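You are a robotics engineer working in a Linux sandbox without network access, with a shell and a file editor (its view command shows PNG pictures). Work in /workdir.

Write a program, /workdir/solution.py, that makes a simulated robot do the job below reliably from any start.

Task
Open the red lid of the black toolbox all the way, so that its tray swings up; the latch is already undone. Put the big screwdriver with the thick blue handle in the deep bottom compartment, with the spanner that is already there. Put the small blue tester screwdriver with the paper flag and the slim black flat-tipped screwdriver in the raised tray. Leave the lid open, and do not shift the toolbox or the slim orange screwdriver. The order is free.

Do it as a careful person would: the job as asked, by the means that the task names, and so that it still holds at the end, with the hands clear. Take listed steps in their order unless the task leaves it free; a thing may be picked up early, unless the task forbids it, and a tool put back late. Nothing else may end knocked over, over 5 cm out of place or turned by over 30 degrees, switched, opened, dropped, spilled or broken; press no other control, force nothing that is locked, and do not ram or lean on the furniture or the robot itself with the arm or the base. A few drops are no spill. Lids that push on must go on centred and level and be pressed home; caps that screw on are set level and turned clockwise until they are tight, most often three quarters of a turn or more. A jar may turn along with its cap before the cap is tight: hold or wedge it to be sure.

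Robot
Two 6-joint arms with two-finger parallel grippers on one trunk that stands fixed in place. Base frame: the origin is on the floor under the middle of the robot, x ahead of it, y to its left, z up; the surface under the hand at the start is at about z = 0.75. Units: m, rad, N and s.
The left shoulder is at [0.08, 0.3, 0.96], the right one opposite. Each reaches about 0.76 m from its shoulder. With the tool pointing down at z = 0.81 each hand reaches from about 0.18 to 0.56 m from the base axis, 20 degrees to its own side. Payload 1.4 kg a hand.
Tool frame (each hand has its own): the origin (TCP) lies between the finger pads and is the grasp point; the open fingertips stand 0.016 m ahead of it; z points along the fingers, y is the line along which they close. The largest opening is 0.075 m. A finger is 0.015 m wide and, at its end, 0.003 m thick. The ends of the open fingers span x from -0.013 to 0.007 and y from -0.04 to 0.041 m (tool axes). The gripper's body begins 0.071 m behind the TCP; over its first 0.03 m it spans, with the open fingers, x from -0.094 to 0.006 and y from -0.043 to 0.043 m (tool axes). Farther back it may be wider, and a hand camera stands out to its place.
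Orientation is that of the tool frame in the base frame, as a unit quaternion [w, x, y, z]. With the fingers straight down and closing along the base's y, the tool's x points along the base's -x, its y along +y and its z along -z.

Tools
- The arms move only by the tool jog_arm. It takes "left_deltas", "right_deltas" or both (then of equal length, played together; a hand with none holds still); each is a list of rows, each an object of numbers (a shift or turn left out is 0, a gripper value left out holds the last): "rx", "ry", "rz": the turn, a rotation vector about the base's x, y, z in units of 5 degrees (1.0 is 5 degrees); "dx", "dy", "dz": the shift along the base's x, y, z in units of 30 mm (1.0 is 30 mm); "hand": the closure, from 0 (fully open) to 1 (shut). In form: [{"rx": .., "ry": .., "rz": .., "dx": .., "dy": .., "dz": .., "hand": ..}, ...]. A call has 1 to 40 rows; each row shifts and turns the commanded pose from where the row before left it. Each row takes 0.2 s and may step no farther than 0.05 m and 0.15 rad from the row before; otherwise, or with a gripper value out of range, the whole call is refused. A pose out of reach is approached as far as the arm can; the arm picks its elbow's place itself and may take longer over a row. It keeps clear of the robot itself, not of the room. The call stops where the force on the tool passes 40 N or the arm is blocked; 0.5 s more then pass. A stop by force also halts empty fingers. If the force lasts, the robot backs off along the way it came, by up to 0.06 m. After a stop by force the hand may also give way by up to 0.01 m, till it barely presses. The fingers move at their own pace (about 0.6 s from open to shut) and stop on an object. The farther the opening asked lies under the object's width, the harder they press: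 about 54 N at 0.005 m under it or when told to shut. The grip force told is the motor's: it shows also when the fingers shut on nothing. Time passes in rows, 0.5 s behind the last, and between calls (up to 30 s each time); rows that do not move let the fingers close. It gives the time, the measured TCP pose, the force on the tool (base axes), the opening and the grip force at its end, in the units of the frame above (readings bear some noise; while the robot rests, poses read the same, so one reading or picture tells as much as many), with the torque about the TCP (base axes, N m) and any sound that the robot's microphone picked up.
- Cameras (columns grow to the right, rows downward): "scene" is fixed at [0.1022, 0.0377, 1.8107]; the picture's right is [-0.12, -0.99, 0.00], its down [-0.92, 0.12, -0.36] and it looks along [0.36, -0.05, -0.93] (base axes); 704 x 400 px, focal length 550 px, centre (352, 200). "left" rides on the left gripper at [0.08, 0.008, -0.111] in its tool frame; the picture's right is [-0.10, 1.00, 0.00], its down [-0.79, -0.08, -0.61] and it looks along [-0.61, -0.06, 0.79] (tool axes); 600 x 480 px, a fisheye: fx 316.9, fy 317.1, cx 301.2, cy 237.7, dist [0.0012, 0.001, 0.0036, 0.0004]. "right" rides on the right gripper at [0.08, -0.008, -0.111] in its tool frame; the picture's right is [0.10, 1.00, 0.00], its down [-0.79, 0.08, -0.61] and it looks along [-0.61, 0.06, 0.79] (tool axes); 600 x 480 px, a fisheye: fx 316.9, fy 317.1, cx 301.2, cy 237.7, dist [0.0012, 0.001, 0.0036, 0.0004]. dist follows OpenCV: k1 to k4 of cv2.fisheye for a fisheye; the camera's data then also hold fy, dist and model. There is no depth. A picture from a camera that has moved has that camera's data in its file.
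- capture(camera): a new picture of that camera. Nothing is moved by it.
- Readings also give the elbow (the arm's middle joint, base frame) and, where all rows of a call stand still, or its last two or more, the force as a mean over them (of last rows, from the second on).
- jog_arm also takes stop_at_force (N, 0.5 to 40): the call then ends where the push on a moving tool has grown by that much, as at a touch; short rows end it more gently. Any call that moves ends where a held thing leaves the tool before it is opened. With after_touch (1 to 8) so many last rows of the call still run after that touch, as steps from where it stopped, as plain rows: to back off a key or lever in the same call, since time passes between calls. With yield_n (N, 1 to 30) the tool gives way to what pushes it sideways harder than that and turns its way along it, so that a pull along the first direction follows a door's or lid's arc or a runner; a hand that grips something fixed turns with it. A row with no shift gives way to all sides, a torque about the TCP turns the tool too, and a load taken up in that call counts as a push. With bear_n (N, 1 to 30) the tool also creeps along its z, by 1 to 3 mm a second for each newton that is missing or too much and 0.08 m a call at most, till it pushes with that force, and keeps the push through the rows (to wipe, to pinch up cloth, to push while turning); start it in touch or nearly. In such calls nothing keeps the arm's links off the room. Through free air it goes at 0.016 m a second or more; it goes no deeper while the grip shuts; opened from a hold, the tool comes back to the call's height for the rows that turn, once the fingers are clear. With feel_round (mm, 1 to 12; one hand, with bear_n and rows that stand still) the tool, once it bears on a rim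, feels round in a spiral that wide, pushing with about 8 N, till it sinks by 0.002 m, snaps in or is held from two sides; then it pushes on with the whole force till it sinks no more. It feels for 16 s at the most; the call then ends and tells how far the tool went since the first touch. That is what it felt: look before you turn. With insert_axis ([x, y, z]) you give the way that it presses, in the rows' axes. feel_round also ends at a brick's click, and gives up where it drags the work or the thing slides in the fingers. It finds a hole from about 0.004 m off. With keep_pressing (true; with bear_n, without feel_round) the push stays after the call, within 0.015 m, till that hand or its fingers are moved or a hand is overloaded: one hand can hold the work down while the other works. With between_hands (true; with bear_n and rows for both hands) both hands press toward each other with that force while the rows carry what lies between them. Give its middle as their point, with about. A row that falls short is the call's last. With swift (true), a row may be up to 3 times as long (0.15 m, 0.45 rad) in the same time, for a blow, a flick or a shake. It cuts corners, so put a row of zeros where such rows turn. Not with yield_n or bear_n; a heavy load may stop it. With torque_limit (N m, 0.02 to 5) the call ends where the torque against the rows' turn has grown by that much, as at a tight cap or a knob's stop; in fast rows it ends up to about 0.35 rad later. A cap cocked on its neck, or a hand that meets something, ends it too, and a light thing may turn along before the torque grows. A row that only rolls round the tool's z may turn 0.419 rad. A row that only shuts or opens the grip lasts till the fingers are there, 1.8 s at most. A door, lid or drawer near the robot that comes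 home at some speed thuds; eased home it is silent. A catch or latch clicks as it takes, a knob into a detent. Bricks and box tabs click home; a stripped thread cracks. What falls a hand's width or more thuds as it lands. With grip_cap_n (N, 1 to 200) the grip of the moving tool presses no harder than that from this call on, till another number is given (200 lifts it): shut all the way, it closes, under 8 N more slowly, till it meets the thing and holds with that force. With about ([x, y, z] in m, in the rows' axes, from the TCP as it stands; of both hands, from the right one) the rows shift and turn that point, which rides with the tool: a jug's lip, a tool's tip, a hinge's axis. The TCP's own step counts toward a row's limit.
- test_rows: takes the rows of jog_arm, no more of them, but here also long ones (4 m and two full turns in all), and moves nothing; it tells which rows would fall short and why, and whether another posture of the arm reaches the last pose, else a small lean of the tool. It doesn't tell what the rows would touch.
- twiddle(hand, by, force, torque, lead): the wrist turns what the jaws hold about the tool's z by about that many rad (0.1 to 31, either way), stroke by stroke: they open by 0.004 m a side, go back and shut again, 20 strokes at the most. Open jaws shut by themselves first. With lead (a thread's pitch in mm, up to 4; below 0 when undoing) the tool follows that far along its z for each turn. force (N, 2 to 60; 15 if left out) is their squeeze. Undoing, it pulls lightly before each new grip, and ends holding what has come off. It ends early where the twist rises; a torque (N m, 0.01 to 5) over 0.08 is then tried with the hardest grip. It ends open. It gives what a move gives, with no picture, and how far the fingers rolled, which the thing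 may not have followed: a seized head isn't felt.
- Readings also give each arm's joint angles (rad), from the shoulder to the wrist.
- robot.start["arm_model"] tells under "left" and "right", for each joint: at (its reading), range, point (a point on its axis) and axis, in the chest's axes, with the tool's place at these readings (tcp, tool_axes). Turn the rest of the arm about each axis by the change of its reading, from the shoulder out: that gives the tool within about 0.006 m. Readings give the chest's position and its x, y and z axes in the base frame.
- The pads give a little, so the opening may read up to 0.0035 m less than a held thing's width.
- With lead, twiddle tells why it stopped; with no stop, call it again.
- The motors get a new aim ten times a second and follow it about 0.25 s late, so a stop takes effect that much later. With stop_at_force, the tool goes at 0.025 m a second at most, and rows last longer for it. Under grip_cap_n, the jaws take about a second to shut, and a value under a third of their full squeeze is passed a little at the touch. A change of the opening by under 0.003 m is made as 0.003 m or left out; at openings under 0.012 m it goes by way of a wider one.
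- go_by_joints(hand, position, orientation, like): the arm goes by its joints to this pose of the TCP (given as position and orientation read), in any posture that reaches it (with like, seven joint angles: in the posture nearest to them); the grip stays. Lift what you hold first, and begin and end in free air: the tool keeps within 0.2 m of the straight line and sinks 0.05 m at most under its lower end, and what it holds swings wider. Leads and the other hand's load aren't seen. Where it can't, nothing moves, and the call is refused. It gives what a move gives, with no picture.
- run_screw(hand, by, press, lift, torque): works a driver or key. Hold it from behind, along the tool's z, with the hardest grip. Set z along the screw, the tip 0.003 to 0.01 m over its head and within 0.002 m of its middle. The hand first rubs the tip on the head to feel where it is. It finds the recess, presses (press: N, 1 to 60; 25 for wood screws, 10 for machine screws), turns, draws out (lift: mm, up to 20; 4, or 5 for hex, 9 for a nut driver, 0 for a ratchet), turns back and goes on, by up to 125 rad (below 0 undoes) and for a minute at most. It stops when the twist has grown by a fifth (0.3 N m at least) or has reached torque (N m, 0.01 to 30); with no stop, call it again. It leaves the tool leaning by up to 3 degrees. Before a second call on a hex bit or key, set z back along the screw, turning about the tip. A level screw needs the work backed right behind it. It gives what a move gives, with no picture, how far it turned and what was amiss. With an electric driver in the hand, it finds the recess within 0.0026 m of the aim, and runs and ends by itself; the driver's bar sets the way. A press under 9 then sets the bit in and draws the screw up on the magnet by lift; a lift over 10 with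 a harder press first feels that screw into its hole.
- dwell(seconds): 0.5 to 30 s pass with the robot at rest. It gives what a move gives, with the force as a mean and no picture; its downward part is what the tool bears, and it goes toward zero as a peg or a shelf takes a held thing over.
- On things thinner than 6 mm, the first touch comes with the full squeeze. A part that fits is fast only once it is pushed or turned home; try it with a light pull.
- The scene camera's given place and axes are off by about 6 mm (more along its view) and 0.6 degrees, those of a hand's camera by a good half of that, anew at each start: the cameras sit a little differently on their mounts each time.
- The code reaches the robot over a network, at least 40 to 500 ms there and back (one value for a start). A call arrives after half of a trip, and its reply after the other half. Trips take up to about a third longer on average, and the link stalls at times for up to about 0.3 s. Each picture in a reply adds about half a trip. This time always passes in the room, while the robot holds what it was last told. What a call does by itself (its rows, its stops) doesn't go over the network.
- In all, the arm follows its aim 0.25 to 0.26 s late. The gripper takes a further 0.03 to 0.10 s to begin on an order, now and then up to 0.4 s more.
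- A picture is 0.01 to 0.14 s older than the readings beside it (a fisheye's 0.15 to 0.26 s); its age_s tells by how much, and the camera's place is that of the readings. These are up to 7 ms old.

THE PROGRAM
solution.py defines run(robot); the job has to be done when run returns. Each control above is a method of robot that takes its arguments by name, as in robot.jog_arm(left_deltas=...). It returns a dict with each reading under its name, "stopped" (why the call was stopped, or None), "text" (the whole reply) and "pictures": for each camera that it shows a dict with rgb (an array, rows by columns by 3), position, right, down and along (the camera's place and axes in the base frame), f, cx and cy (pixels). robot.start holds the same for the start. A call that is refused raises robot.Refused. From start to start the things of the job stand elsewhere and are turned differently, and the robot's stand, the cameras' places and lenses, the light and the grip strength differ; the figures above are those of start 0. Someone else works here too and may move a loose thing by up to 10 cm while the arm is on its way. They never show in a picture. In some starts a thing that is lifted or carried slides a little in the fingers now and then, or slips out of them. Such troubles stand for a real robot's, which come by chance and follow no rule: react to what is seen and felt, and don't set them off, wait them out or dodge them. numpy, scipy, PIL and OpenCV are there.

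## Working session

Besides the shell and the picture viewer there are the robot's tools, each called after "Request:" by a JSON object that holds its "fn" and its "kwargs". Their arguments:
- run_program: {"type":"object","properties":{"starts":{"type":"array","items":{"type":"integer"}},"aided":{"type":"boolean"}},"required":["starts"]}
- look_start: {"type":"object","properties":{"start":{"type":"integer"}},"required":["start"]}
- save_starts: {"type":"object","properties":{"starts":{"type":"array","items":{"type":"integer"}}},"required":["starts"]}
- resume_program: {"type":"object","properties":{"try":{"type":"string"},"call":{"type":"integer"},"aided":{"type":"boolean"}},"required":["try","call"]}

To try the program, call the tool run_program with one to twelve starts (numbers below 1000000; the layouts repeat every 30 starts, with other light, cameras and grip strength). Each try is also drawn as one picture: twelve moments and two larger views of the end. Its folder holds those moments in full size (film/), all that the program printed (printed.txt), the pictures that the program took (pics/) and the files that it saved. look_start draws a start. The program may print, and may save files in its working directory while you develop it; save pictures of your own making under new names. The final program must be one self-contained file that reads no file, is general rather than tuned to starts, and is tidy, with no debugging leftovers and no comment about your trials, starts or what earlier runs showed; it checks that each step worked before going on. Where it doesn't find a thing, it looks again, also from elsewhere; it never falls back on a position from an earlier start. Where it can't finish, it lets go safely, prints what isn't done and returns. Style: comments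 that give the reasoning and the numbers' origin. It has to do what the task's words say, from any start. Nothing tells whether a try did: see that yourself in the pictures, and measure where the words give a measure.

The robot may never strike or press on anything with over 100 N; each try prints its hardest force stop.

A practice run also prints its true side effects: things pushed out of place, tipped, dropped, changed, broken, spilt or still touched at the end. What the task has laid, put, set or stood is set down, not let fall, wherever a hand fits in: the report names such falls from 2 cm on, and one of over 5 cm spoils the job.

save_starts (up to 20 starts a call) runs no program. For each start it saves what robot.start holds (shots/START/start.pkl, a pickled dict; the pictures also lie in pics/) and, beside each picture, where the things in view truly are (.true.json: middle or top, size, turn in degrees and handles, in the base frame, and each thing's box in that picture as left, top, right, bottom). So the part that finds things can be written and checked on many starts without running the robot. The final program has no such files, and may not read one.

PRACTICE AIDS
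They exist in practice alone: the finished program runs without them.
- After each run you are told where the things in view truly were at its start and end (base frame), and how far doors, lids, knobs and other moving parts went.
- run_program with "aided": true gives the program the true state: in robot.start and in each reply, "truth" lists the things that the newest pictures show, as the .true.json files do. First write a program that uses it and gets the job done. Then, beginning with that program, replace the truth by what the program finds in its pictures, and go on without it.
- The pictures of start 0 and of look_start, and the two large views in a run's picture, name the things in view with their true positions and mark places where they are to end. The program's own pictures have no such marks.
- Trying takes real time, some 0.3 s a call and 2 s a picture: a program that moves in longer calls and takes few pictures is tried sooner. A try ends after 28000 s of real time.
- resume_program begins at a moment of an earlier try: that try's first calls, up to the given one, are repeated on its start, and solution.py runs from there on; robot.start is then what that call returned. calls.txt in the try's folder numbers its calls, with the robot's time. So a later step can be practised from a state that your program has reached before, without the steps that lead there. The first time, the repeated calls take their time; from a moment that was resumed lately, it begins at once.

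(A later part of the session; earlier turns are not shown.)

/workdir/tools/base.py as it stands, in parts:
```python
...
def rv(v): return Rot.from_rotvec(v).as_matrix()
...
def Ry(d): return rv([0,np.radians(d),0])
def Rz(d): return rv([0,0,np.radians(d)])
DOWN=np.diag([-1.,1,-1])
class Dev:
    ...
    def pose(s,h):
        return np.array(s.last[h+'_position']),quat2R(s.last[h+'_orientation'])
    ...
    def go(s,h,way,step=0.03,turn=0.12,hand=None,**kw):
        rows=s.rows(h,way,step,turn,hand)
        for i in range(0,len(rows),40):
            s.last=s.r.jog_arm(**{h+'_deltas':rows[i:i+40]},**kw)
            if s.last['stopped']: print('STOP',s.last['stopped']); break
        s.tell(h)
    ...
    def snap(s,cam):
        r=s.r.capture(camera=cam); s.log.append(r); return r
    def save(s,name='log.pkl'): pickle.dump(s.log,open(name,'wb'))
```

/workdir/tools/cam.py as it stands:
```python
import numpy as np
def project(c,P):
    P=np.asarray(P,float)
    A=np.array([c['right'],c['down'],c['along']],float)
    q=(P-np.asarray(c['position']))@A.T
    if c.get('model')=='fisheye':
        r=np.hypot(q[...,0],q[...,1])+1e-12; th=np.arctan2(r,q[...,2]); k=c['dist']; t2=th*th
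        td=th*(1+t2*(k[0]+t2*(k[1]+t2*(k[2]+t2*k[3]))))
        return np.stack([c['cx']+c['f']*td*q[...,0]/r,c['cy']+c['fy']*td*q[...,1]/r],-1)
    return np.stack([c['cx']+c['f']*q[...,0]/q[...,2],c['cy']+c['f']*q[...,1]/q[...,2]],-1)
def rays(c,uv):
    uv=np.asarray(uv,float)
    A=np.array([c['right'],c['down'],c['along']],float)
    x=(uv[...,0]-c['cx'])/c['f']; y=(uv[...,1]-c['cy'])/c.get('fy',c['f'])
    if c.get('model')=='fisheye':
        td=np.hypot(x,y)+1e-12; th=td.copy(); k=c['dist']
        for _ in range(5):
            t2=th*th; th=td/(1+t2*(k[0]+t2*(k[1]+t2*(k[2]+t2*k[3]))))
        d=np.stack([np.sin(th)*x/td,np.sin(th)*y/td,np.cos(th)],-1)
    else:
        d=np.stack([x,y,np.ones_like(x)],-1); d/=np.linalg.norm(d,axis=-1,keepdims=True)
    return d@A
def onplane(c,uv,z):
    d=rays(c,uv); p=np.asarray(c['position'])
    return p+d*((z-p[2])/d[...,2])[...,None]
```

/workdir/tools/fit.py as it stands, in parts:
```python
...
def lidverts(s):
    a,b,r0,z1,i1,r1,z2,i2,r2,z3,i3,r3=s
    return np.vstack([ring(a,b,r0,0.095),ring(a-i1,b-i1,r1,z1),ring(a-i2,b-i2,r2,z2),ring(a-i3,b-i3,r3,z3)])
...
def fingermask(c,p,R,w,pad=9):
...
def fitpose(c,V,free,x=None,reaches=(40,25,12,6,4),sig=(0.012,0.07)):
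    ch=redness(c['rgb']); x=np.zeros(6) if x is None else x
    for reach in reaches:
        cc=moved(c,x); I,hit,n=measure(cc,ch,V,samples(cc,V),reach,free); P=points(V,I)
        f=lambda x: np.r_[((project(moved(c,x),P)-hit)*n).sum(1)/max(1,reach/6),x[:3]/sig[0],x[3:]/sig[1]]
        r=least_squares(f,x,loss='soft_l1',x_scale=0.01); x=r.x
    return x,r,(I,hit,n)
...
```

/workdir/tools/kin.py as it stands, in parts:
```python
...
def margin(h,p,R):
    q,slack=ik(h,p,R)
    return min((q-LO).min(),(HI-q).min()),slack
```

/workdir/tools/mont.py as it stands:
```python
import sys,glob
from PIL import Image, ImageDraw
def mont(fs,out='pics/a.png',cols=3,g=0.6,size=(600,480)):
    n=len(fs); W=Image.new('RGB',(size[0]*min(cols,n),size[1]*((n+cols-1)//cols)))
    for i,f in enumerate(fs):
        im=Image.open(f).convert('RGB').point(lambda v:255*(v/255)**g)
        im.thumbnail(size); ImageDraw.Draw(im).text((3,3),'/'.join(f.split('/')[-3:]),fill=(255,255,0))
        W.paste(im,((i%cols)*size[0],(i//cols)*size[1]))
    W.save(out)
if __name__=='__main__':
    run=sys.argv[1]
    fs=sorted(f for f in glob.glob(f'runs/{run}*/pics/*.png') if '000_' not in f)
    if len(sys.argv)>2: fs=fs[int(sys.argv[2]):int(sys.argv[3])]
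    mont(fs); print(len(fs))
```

View /workdir/pics/a.png

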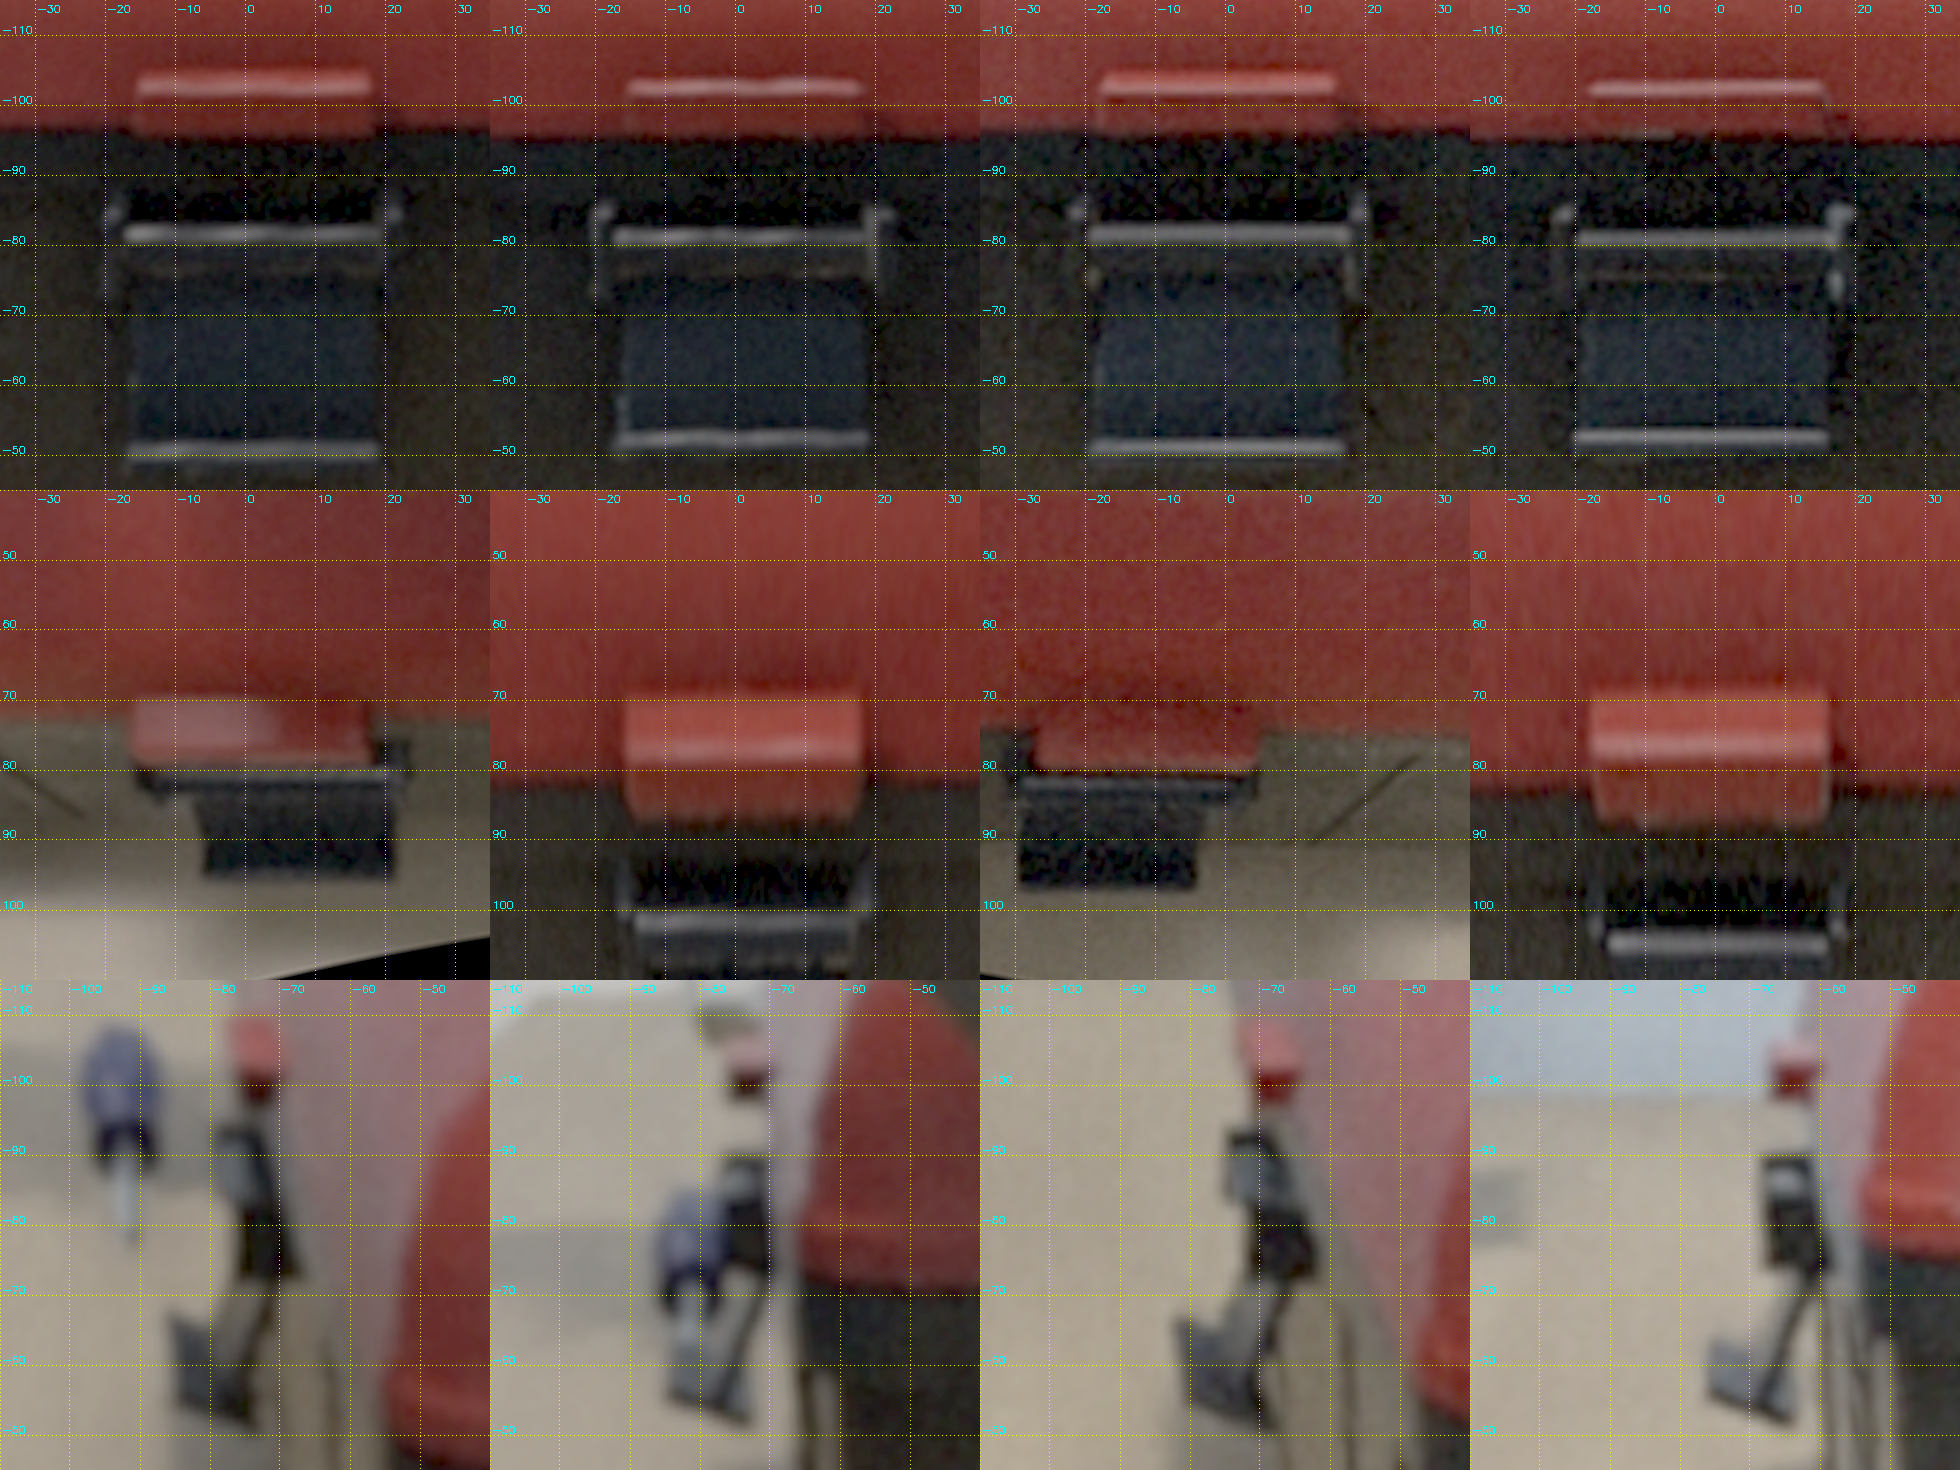

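```bash
cd /workdir; cat > tools/mk.sh <<'E'
#!/bin/bash
# builds an experiment into solution.py
cat tools/base.py tools/cam.py tools/kin.py tools/fit.py "$@" | grep -v '^from \(cam\|base\|kin\|fit\) import' > solution.py
E
chmod +x tools/mk.sh
cat >> tools/base.py <<'E'
def O(yaw,tilt,roll=0): return Rz(yaw)@Ry(-tilt)@DOWN@Rz(roll)
def settle(d,h,p,R,tol=0.001,n=5,**kw):
    for i in range(n):
        m,M=d.pose(h); c,C=d.cmd[h]
        if np.linalg.norm(p-m)<tol: break
        d.go(h,[(c+(p-m),R@M.T@C)],**kw)
    print('   settled',(d.pose(h)[0]-p)*1e3,i)
E
cat > tools/e4.py <<'E'
S=np.array([70.28,138.44,13.4,119.3,4.3,12.2,123.9,6.6,13.0,132.6,13.65,12.4])*1e-3
def run(robot):
    d=Dev(robot)
    T={t['name']:t for t in robot.start['truth']}
    o=np.array(T['toolbox lid']['centre']); o[2]=0.75
    h='right'
    p,R=d.cmd[h]
    d.go(h,[(p+[0,0,0.06],R),(o+[-0.13,0,0.17],O(0,45)),(o+[-0.11,0,0.125],O(0,45))])
    c=d.snap(h)['pictures'][h]; p,R=d.pose(h)
    V=lidverts(S)+o
    x,r,_=fitpose(c,V,fingermask(c,p,R,0.075)); print(x)
    D=rv(x[3:]); tcp=c['position']+x[:3]+D@(p-c['position']); off=tcp-p; print('off',off)
    A=np.array([-0.005,0,0.016])
    Rt=O(0,45); Rr=D.T@Rt
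    pt=o+[-0.0715,0,0.094]-Rt@A-off
    d.go(h,[(pt+[-0.012,0,0.003],Rr)],hand=0.3); settle(d,h,pt+[-0.012,0,0.003],Rr)
    d.snap(h)
    settle(d,h,pt,Rr); d.snap(h)
    d.go(h,[d.cmd[h]],hand=1.0,grip_cap_n=15); d.go(h,[d.cmd[h]]); d.snap(h)
    piv=o+[0.075,0,0.095]; C=o+[-0.074,0,0.099]; Ct=Rt.T@(C-(pt+off))
    def arc(th,tilt):
        Rt=O(0,tilt); return piv+Ry(th)@(C-piv)-Rt@Ct-off,D.T@Rt
    last=0
    for th in (15,30,45,60,75,90,105,118):
        way=[arc(t,45-t*0.1) for t in np.linspace(last,th,4)[1:]]; last=th
        print(th,margin(h,*way[-1]))
        d.go(h,way); r=d.snap(h); r['state']=d.last
        T={t['name']:t for t in r['truth']}
        print('   lid',T.get('toolbox lid'),T.get('toolbox tray inside'))
    d.go(h,[d.cmd[h]],hand=0.0)
    p,R=d.cmd[h]
    d.go(h,[(p+[-0.02,0,0.03],R),(p+[-0.15,0,0.04],R)])
    r=d.snap(h); r['state']=d.last
    d.go(h,[(o+[-0.07,0,0.2],O(0,15))]); r=d.snap(h); r['state']=d.last
    d.go(h,[(o+[-0.15,-0.25,0.2],O(0,15))]); r=d.snap(h); r['state']=d.last
    print(d.snap('scene')['truth'])
    d.save()
E
tools/mk.sh tools/e4.py
```

```text
(no output)
```

Request:
{"fn": "run_program", "kwargs": {"starts": [0], "aided": true}}

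```text
start 0: the program ran to its end; ended at 47 s after 42 calls; force stops 0; side effects: toolbox lid was not taken as far as it goes; picture: runs/007_start0/film.png
truly, at the start (base frame, m): toolbox lid middle [0.539, -0.033, 0.871], turned to -0.0 degrees (shut 0.0, open 120.0); big cross-head screwdriver middle [0.484, 0.204, 0.76], turned -2.0 degrees; mains tester screwdriver middle [0.473, -0.285, 0.756], turned -125.0 degrees; toolbox tray inside top [0.546, -0.058, 0.834], turned -90.0 degrees; slim flat screwdriver middle [0.571, 0.314, 0.755], turned 85.0 degrees; tester flag label middle [0.446, -0.289, 0.754], turned to 4.0 degrees (shut 0.0, open 170.0); slim cross-head screwdriver middle [0.608, -0.433, 0.755], turned 0.0 degrees; toolbox latch middle [0.462, -0.033, 0.81], turned to 160.0 degrees (shut 0.0, open 160.0); toolbox handle middle [0.568, -0.033, 0.88], turned to -0.0 degrees (shut 0.0, open 90.0); toolbox middle [0.536, -0.033, 0.797], turned -90.0 degrees
truly, at the end (base frame, m): toolbox lid middle [0.543, -0.029, 0.871], turned to -0.0 degrees (shut 0.0, open 120.0); big cross-head screwdriver middle [0.484, 0.204, 0.76], turned -2.0 degrees; mains tester screwdriver middle [0.473, -0.285, 0.756], turned -125.0 degrees; toolbox tray inside top [0.549, -0.054, 0.834], turned -91.0 degrees; slim flat screwdriver middle [0.571, 0.314, 0.755], turned 85.0 degrees; tester flag label middle [0.446, -0.289, 0.754], turned to 4.0 degrees (shut 0.0, open 170.0); toolbox latch middle [0.466, -0.027, 0.81], turned to 160.0 degrees (shut 0.0, open 160.0); toolbox handle middle [0.572, -0.03, 0.88], turned to -0.0 degrees (shut 0.0, open 90.0); toolbox middle [0.54, -0.029, 0.797], turned -91.0 degrees; slim cross-head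 screwdriver middle [0.608, -0.433, 0.755], turned 0.0 degrees
truly, parts that move: toolbox lid turns from 0 (shut) to 120 (open) degrees: -0 at the start, -0 to -0 on the way, -0 at the end; tester flag label turns from 0 (shut) to 170 (open) degrees: 4 at the start, 4 to 4 on the way, 4 at the end; toolbox latch turns from 0 (shut) to 160 (open) degrees: 160 at the start, 160 to 160 on the way, 160 at the end; toolbox handle turns from 0 (shut) to 90 (open) degrees: -0 at the start, -0 to -0 on the way, -0 at the end
p': [0.549, -0.054, 0.834], 'size': [0.188, 0.058], 'yaw': -91.0}
right t 38.1 cmd [ 0.6749 -0.0198  0.9856] err mm [-128.684    -0.0871   -1.3237] deg [-0.5205 -5.5557  0.0862] F [-4.3, -2.5, -1.3] w 0.0746 [0.586, 1.031, 0.0, 0.312, 1.269, 1.929, 0.578] []
right t 40.3 cmd [ 0.5249 -0.0198  1.0256] err mm [-127.184     0.6129   -8.7237] deg [-0.9305 -4.5637  0.4524] F [6.2, 7.7, 4.0] w 0.0746 [0.794, 0.379, 0.0, 1.272, 1.059, 2.019, 0.775] []
right t 42.5 cmd [ 0.469 -0.033  0.95 ] err mm [-130.6   -0.9   -9. ] deg [-0.6967 -5.0358  0.0239] F [3.5, 4.2, 1.8] w 0.0746 [0.796, 0.335, 0.0, 1.578, 0.988, 1.826, 0.763] []
right t 45.6 cmd [ 0.389 -0.283  0.95 ] err mm [-126.1    0.4   -7.2] deg [-0.4695 -5.6199  0.0538] F [-0.5, 2.3, 0.5] w 0.0746 [0.101, -0.433, 0.0, 2.309, 0.909, 1.614, 0.091] []
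[{'name': 'toolbox lid', 'centre': [0.543, -0.029, 0.871], 'handles': [[0.467, -0.027, 0.849]], 'moves': 'turns', 'axis': [0.03, 1.0, 0.0], 'pivot': [0.618, -0.031, 0.845], 'now': -0.0, 'shut_open': [0.0, 120.0]}, {'name': 'big cross-head screwdriver', 'centre': [0.484, 0.204, 0.76], 'size': [0.159, 0.028, 0.024], 'yaw': -2.0, 'tilt': 3, 'foot_top_z': [0.744, 0.776]}, {'name': 'mains tester screwdriver', 'centre': [0.473, -0.285, 0.756], 'size': [0.137, 0.015, 0.013], 'yaw': -125.0, 'tilt': 2, 'foot_top_z': [0.746, 0.765]}, {'name': 'toolbox tray inside', 'top': [0.549, -0.054, 0.834], 'size': [0.188, 0.058], 'yaw': -91.0}, {'name': 'slim flat screwdriver', 'centre': [0.571, 0.314, 0.755], 'size': [0.135, 0.012, 0.01], 'yaw': 85.0, 'tilt': 0, 'foot_top_z': [0.75, 0.76]}, {'name': 'tester flag label', 'centre': [0.446, -0.289, 0.754], 'moves': 'turns', 'axis': [-0.57, -0.82, -0.04], 'pivot': [0.472, -0.287, 0.756], 'now': 4.0, 'shut_open': [0.0, 170.0]}, {'name': 'toolbox latch', 'centre': [0.466, -0.027, 0.81], 'handles': [[0.465, -0.027, 0.801]], 'moves': 'turns', 'axis': [-0.03, -1.0, 0.0], 'pivot': [0.467, -0.027, 0.828], 'now': 160.0, 'shut_open': [0.0, 160.0]}, {'name': 'toolbox handle', 'centre': [0.572, -0.03, 0.88], 'handles': [[0.58, -0.03, 0.88]], 'moves': 'turns', 'axis': [-0.03, -1.0, 0.0], 'pivot': [0.544, -0.029, 0.88], 'now': -0.0, 'shut_open': [0.0, 90.0]}, {'name': 'toolbox', 'centre': [0.54, -0.029, 0.797], 'size': [0.277, 0.154, 0.095], 'yaw': -91.0, 'tilt': 0, 'foot_top_z': [0.75, 0.845]}, {'name': 'slim cross-head screwdriver', 'centre': [0.608, -0.433, 0.755], 'size': [0.136, 0.012, 0.01], 'yaw': 0.0, 'tilt': 3, 'foot_top_z': [0.746, 0.763]}]
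```

```bash
cd /workdir; cut -c1-200 runs/007_start0/printed.txt | head -40; python3 tools/mont.py 007 0 6
```

```text
right t 3.5 cmd [ 0.429 -0.033  0.875] err mm [0.9 2.6 6.4] deg [ 0.573  -0.6451  0.1134] F [-1.2, 0.0, 2.4] w 0.0749 [0.759, 0.389, 0.0, 1.897, 0.211, 2.079, 0.59] []
[ 0.0015 -0.0245 -0.0118 -0.0238 -0.0478  0.0867]
off [ 0.0011 -0.0132 -0.0057]
right t 5.6 cmd [ 0.4396 -0.0198  0.8605] err mm [-2.3718  0.4129  2.1242] deg [ 0.0553 -0.2426  0.3395] F [-2.6, -3.3, 0.6] w 0.053 [0.761, 0.499, 0.0, 1.78, 0.304, 2.084, 0.702] []
right t 6.8 cmd [ 0.4419 -0.0202  0.8584] err mm [-3.1437  0.6258  3.3484] deg [ 0.1633 -0.2312  0.5758] F [-3.0, -3.4, 0.5] w 0.053 [0.757, 0.508, 0.0, 1.77, 0.309, 2.082, 0.702] []
right t 7.8 cmd [ 0.4427 -0.0204  0.8571] err mm [-2.3155  0.0387  1.9727] deg [-0.075  -0.1991  0.4346] F [-2.9, -0.6, 0.5] w 0.053 [0.756, 0.518, 0.0, 1.763, 0.309, 2.087, 0.702] []
right t 8.9 cmd [ 0.4419 -0.0199  0.8585] err mm [-1.0873  0.1516  1.2969] deg [-0.2463 -0.1741  0.4399] F [-4.3, -4.5, -1.1] w 0.053 [0.757, 0.518, 0.0, 1.759, 0.311, 2.087, 0.703] []
right t 9.9 cmd [ 0.4407 -0.02    0.8592] err mm [0.0408 0.6645 0.8211] deg [-0.3769 -0.1491  0.3387] F [-1.3, 0.0, 0.1] w 0.053 [0.757, 0.518, 0.0, 1.759, 0.311, 2.087, 0.705] []
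right t 11.0 cmd [ 0.4395 -0.0205  0.8597] err mm [ 0.969   0.8774 -1.5547] deg [-0.2525 -0.1357  0.213 ] F [2.0, 3.2, -1.3] w 0.053 [0.756, 0.517, 0.0, 1.77, 0.298, 2.084, 0.703] []
   settled [ 0.9282  0.2129 -2.3758] 4
right t 12.6 cmd [ 0.4506 -0.0207  0.859 ] err mm [-1.0028 -0.5097  3.4696] deg [ 0.2934 -0.6483 -0.1179] F [-5.6, -4.8, -0.2] w 0.053 [0.738, 0.524, 0.0, 1.747, 0.298, 2.077, 0.691] []
right t 13.6 cmd [ 0.4526 -0.0193  0.854 ] err mm [-1.6747 -0.1968  6.9938] deg [ 0.3841 -0.5254 -0.1341] F [-5.4, -3.8, 1.6] w 0.0528 [0.738, 0.539, 0.0, 1.724, 0.318, 2.075, 0.688] []
right t 14.7 cmd [ 0.4532 -0.0196  0.8505] err mm [-2.2465  0.116   9.318 ] deg [ 0.3249 -0.3974 -0.0861] F [-4.3, -2.9, 2.1] w 0.053 [0.738, 0.541, 0.0, 1.724, 0.314, 2.073, 0.686] []
right t 15.8 cmd [ 0.4538 -0.0199  0.8482] err mm [-2.7183  0.8289  9.9422] deg [ 0.2299 -0.1206  0.0715] F [-5.1, -3.7, 2.7] w 0.053 [0.738, 0.546, 0.0, 1.723, 0.311, 2.072, 0.682] []
right t 16.8 cmd [ 0.4543 -0.0206  0.8475] err mm [-2.7901  1.5418 10.4664] deg [0.1588 0.1523 0.4844] F [-3.1, 0.4, 3.9] w 0.053 [0.737, 0.546, 0.0, 1.724, 0.307, 2.068, 0.677] []
   settled [-0.0718  0.7129  0.5242] 4
right t 19.3 cmd [ 0.4543 -0.0206  0.8475] err mm [-0.7901 -0.7582  4.1664] deg [-0.156  -0.0848 -0.0039] F [-1.2, 2.0, 2.1] w 0.0385 [0.733, 0.56, 0.0, 1.73, 0.291, 2.079, 0.681] []
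right t 20.4 cmd [ 0.4543 -0.0206  0.8475] err mm [-0.7901 -0.6582  4.0664] deg [-0.156  -0.0848 -0.0039] F [-3.2, -0.4, 1.5] w 0.0385 [0.735, 0.562, 0.0, 1.73, 0.291, 2.079, 0.681] []
15 (np.float64(1.054916511826291), np.float64(0.11442325981791218))
STOP stopped in row 3 (right hand): the held thing left the tool; the commanded pose is now the measured one
right t 23.0 cmd [ 0.4578 -0.0198  0.8962] err mm [ -2.5611   1.1129 -12.3258] deg [-0.7369  0.2555  0.0484] F [-0.9, 0.0, -2.1] w 0.0182 [0.73, 0.534, 0.0, 1.62, 0.452, 2.058, 0.682] []
   lid {'name': 'toolbox lid', 'centre': [0.543, -0.029, 0.871], 'handles': [[0.467, -0.027, 0.849]], 'moves': 'turns', 'axis': [0.03, 1.0, 0.0], 'pivot': [0.618, -0.031, 0.845], 'now': -0.0, 'shut_op
30 (np.float64(0.8747157855854006), np.float64(0.08433134378527712))
right t 24.9 cmd [ 0.4737 -0.0198  0.9321] err mm [-3.2964  1.1129 -7.0824] deg [-0.2223 -0.792  -0.3566] F [-5.8, -4.3, -1.6] w 0.0005 [0.702, 0.536, 0.0, 1.447, 0.618, 2.035, 0.668] []
   lid {'name': 'toolbox lid', 'centre': [0.543, -0.029, 0.871], 'handles': [[0.467, -0.027, 0.849]], 'moves': 'turns', 'axis': [0.03, 1.0, 0.0], 'pivot': [0.618, -0.031, 0.845], 'now': -0.0, 'shut_op
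45 (np.float64(0.6821021124776898), np.float64(0.04903375749736122))
right t 27.1 cmd [ 0.4983 -0.0198  0.9626] err mm [-4.4974  1.1129 -8.9235] deg [-0.3675 -0.7984 -0.1498] F [-6.0, -5.3, -2.4] w 0.0005 [0.663, 0.618, 0.0, 1.194, 0.794, 2.0, 0.641] []
   lid {'name': 'toolbox lid', 'centre': [0.543, -0.029, 0.871], 'handles': [[0.467, -0.027, 0.849]], 'moves': 'turns', 'axis': [0.03, 1.0, 0.0], 'pivot': [0.618, -0.031, 0.845], 'now': -0.0, 'shut_op
60 (np.float64(0.423326127432041), np.float64(0.011290052799314387))
right t 29.2 cmd [ 0.5299 -0.0198  0.9858] err mm [-2.594   2.4129 -7.9892] deg [-0.598  -0.3638 -0.3389] F [-10.1, -8.2, -5.3] w 0.0005 [0.618, 0.822, 0.0, 0.742, 1.058, 1.962, 0.609] []
   lid {'name': 'toolbox lid', 'centre': [0.543, -0.029, 0.871], 'handles': [[0.467, -0.027, 0.849]], 'moves': 'turns', 'axis': [0.03, 1.0, 0.0], 'pivot': [0.618, -0.031, 0.845], 'now': -0.0, 'shut_op
75 (np.float64(0.2052), np.float64(-0.02649868702359659))
right t 31.2 cmd [ 0.5663 -0.0198  1.    ] err mm [-23.0398   0.9129 -17.5221] deg [-0.5514 -1.1431 -0.0685] F [-0.1, 0.8, 0.3] w 0.0005 [0.593, 1.002, 0.0, 0.38, 1.241, 1.939, 0.588] []
   lid {'name': 'toolbox lid', 'centre': [0.543, -0.029, 0.871], 'handles': [[0.467, -0.027, 0.849]], 'moves': 'turns', 'axis': [0.03, 1.0, 0.0], 'pivot': [0.618, -0.031, 0.845], 'now': -0.0, 'shut_op
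90 (np.float64(0.2052), np.float64(-0.06233760880155259))
right t 32.8 cmd [ 0.6052 -0.0198  1.0044] err mm [-60.7585   1.1129 -18.6734] deg [-0.3414 -3.1236 -0.1107] F [-3.6, -2.9, 0.0] w 0.0005 [0.593, 1.009, 0.0, 0.358, 1.25, 1.939, 0.586] []
   lid {'name': 'toolbox lid', 'centre': [0.543, -0.029, 0.871], 'handles': [[0.467, -0.027, 0.849]], 'moves': 'turns', 'axis': [0.03, 1.0, 0.0], 'pivot': [0.618, -0.031, 0.845], 'now': -0.0, 'shut_op
105 (np.float64(0.2052), np.float64(-0.09460991539450025))
right t 34.4 cmd [ 0.6437 -0.0198  0.9986] err mm [-99.2126   0.1129 -19.6674] deg [-0.9132 -3.8729 -0.1482] F [1.5, 2.7, 1.0] w 0.0005 [0.592, 1.011, 0.0, 0.377, 1.241, 1.939, 0.585] []
   lid {'name': 'toolbox lid', 'centre': [0.543, -0.029, 0.871], 'handles': [[0.467, -0.027, 0.849]], 'moves': 'turns', 'axis': [0.03, 1.0, 0.0], 'pivot': [0.618, -0.031, 0.845], 'now': -0.0, 'shut_op
6
```

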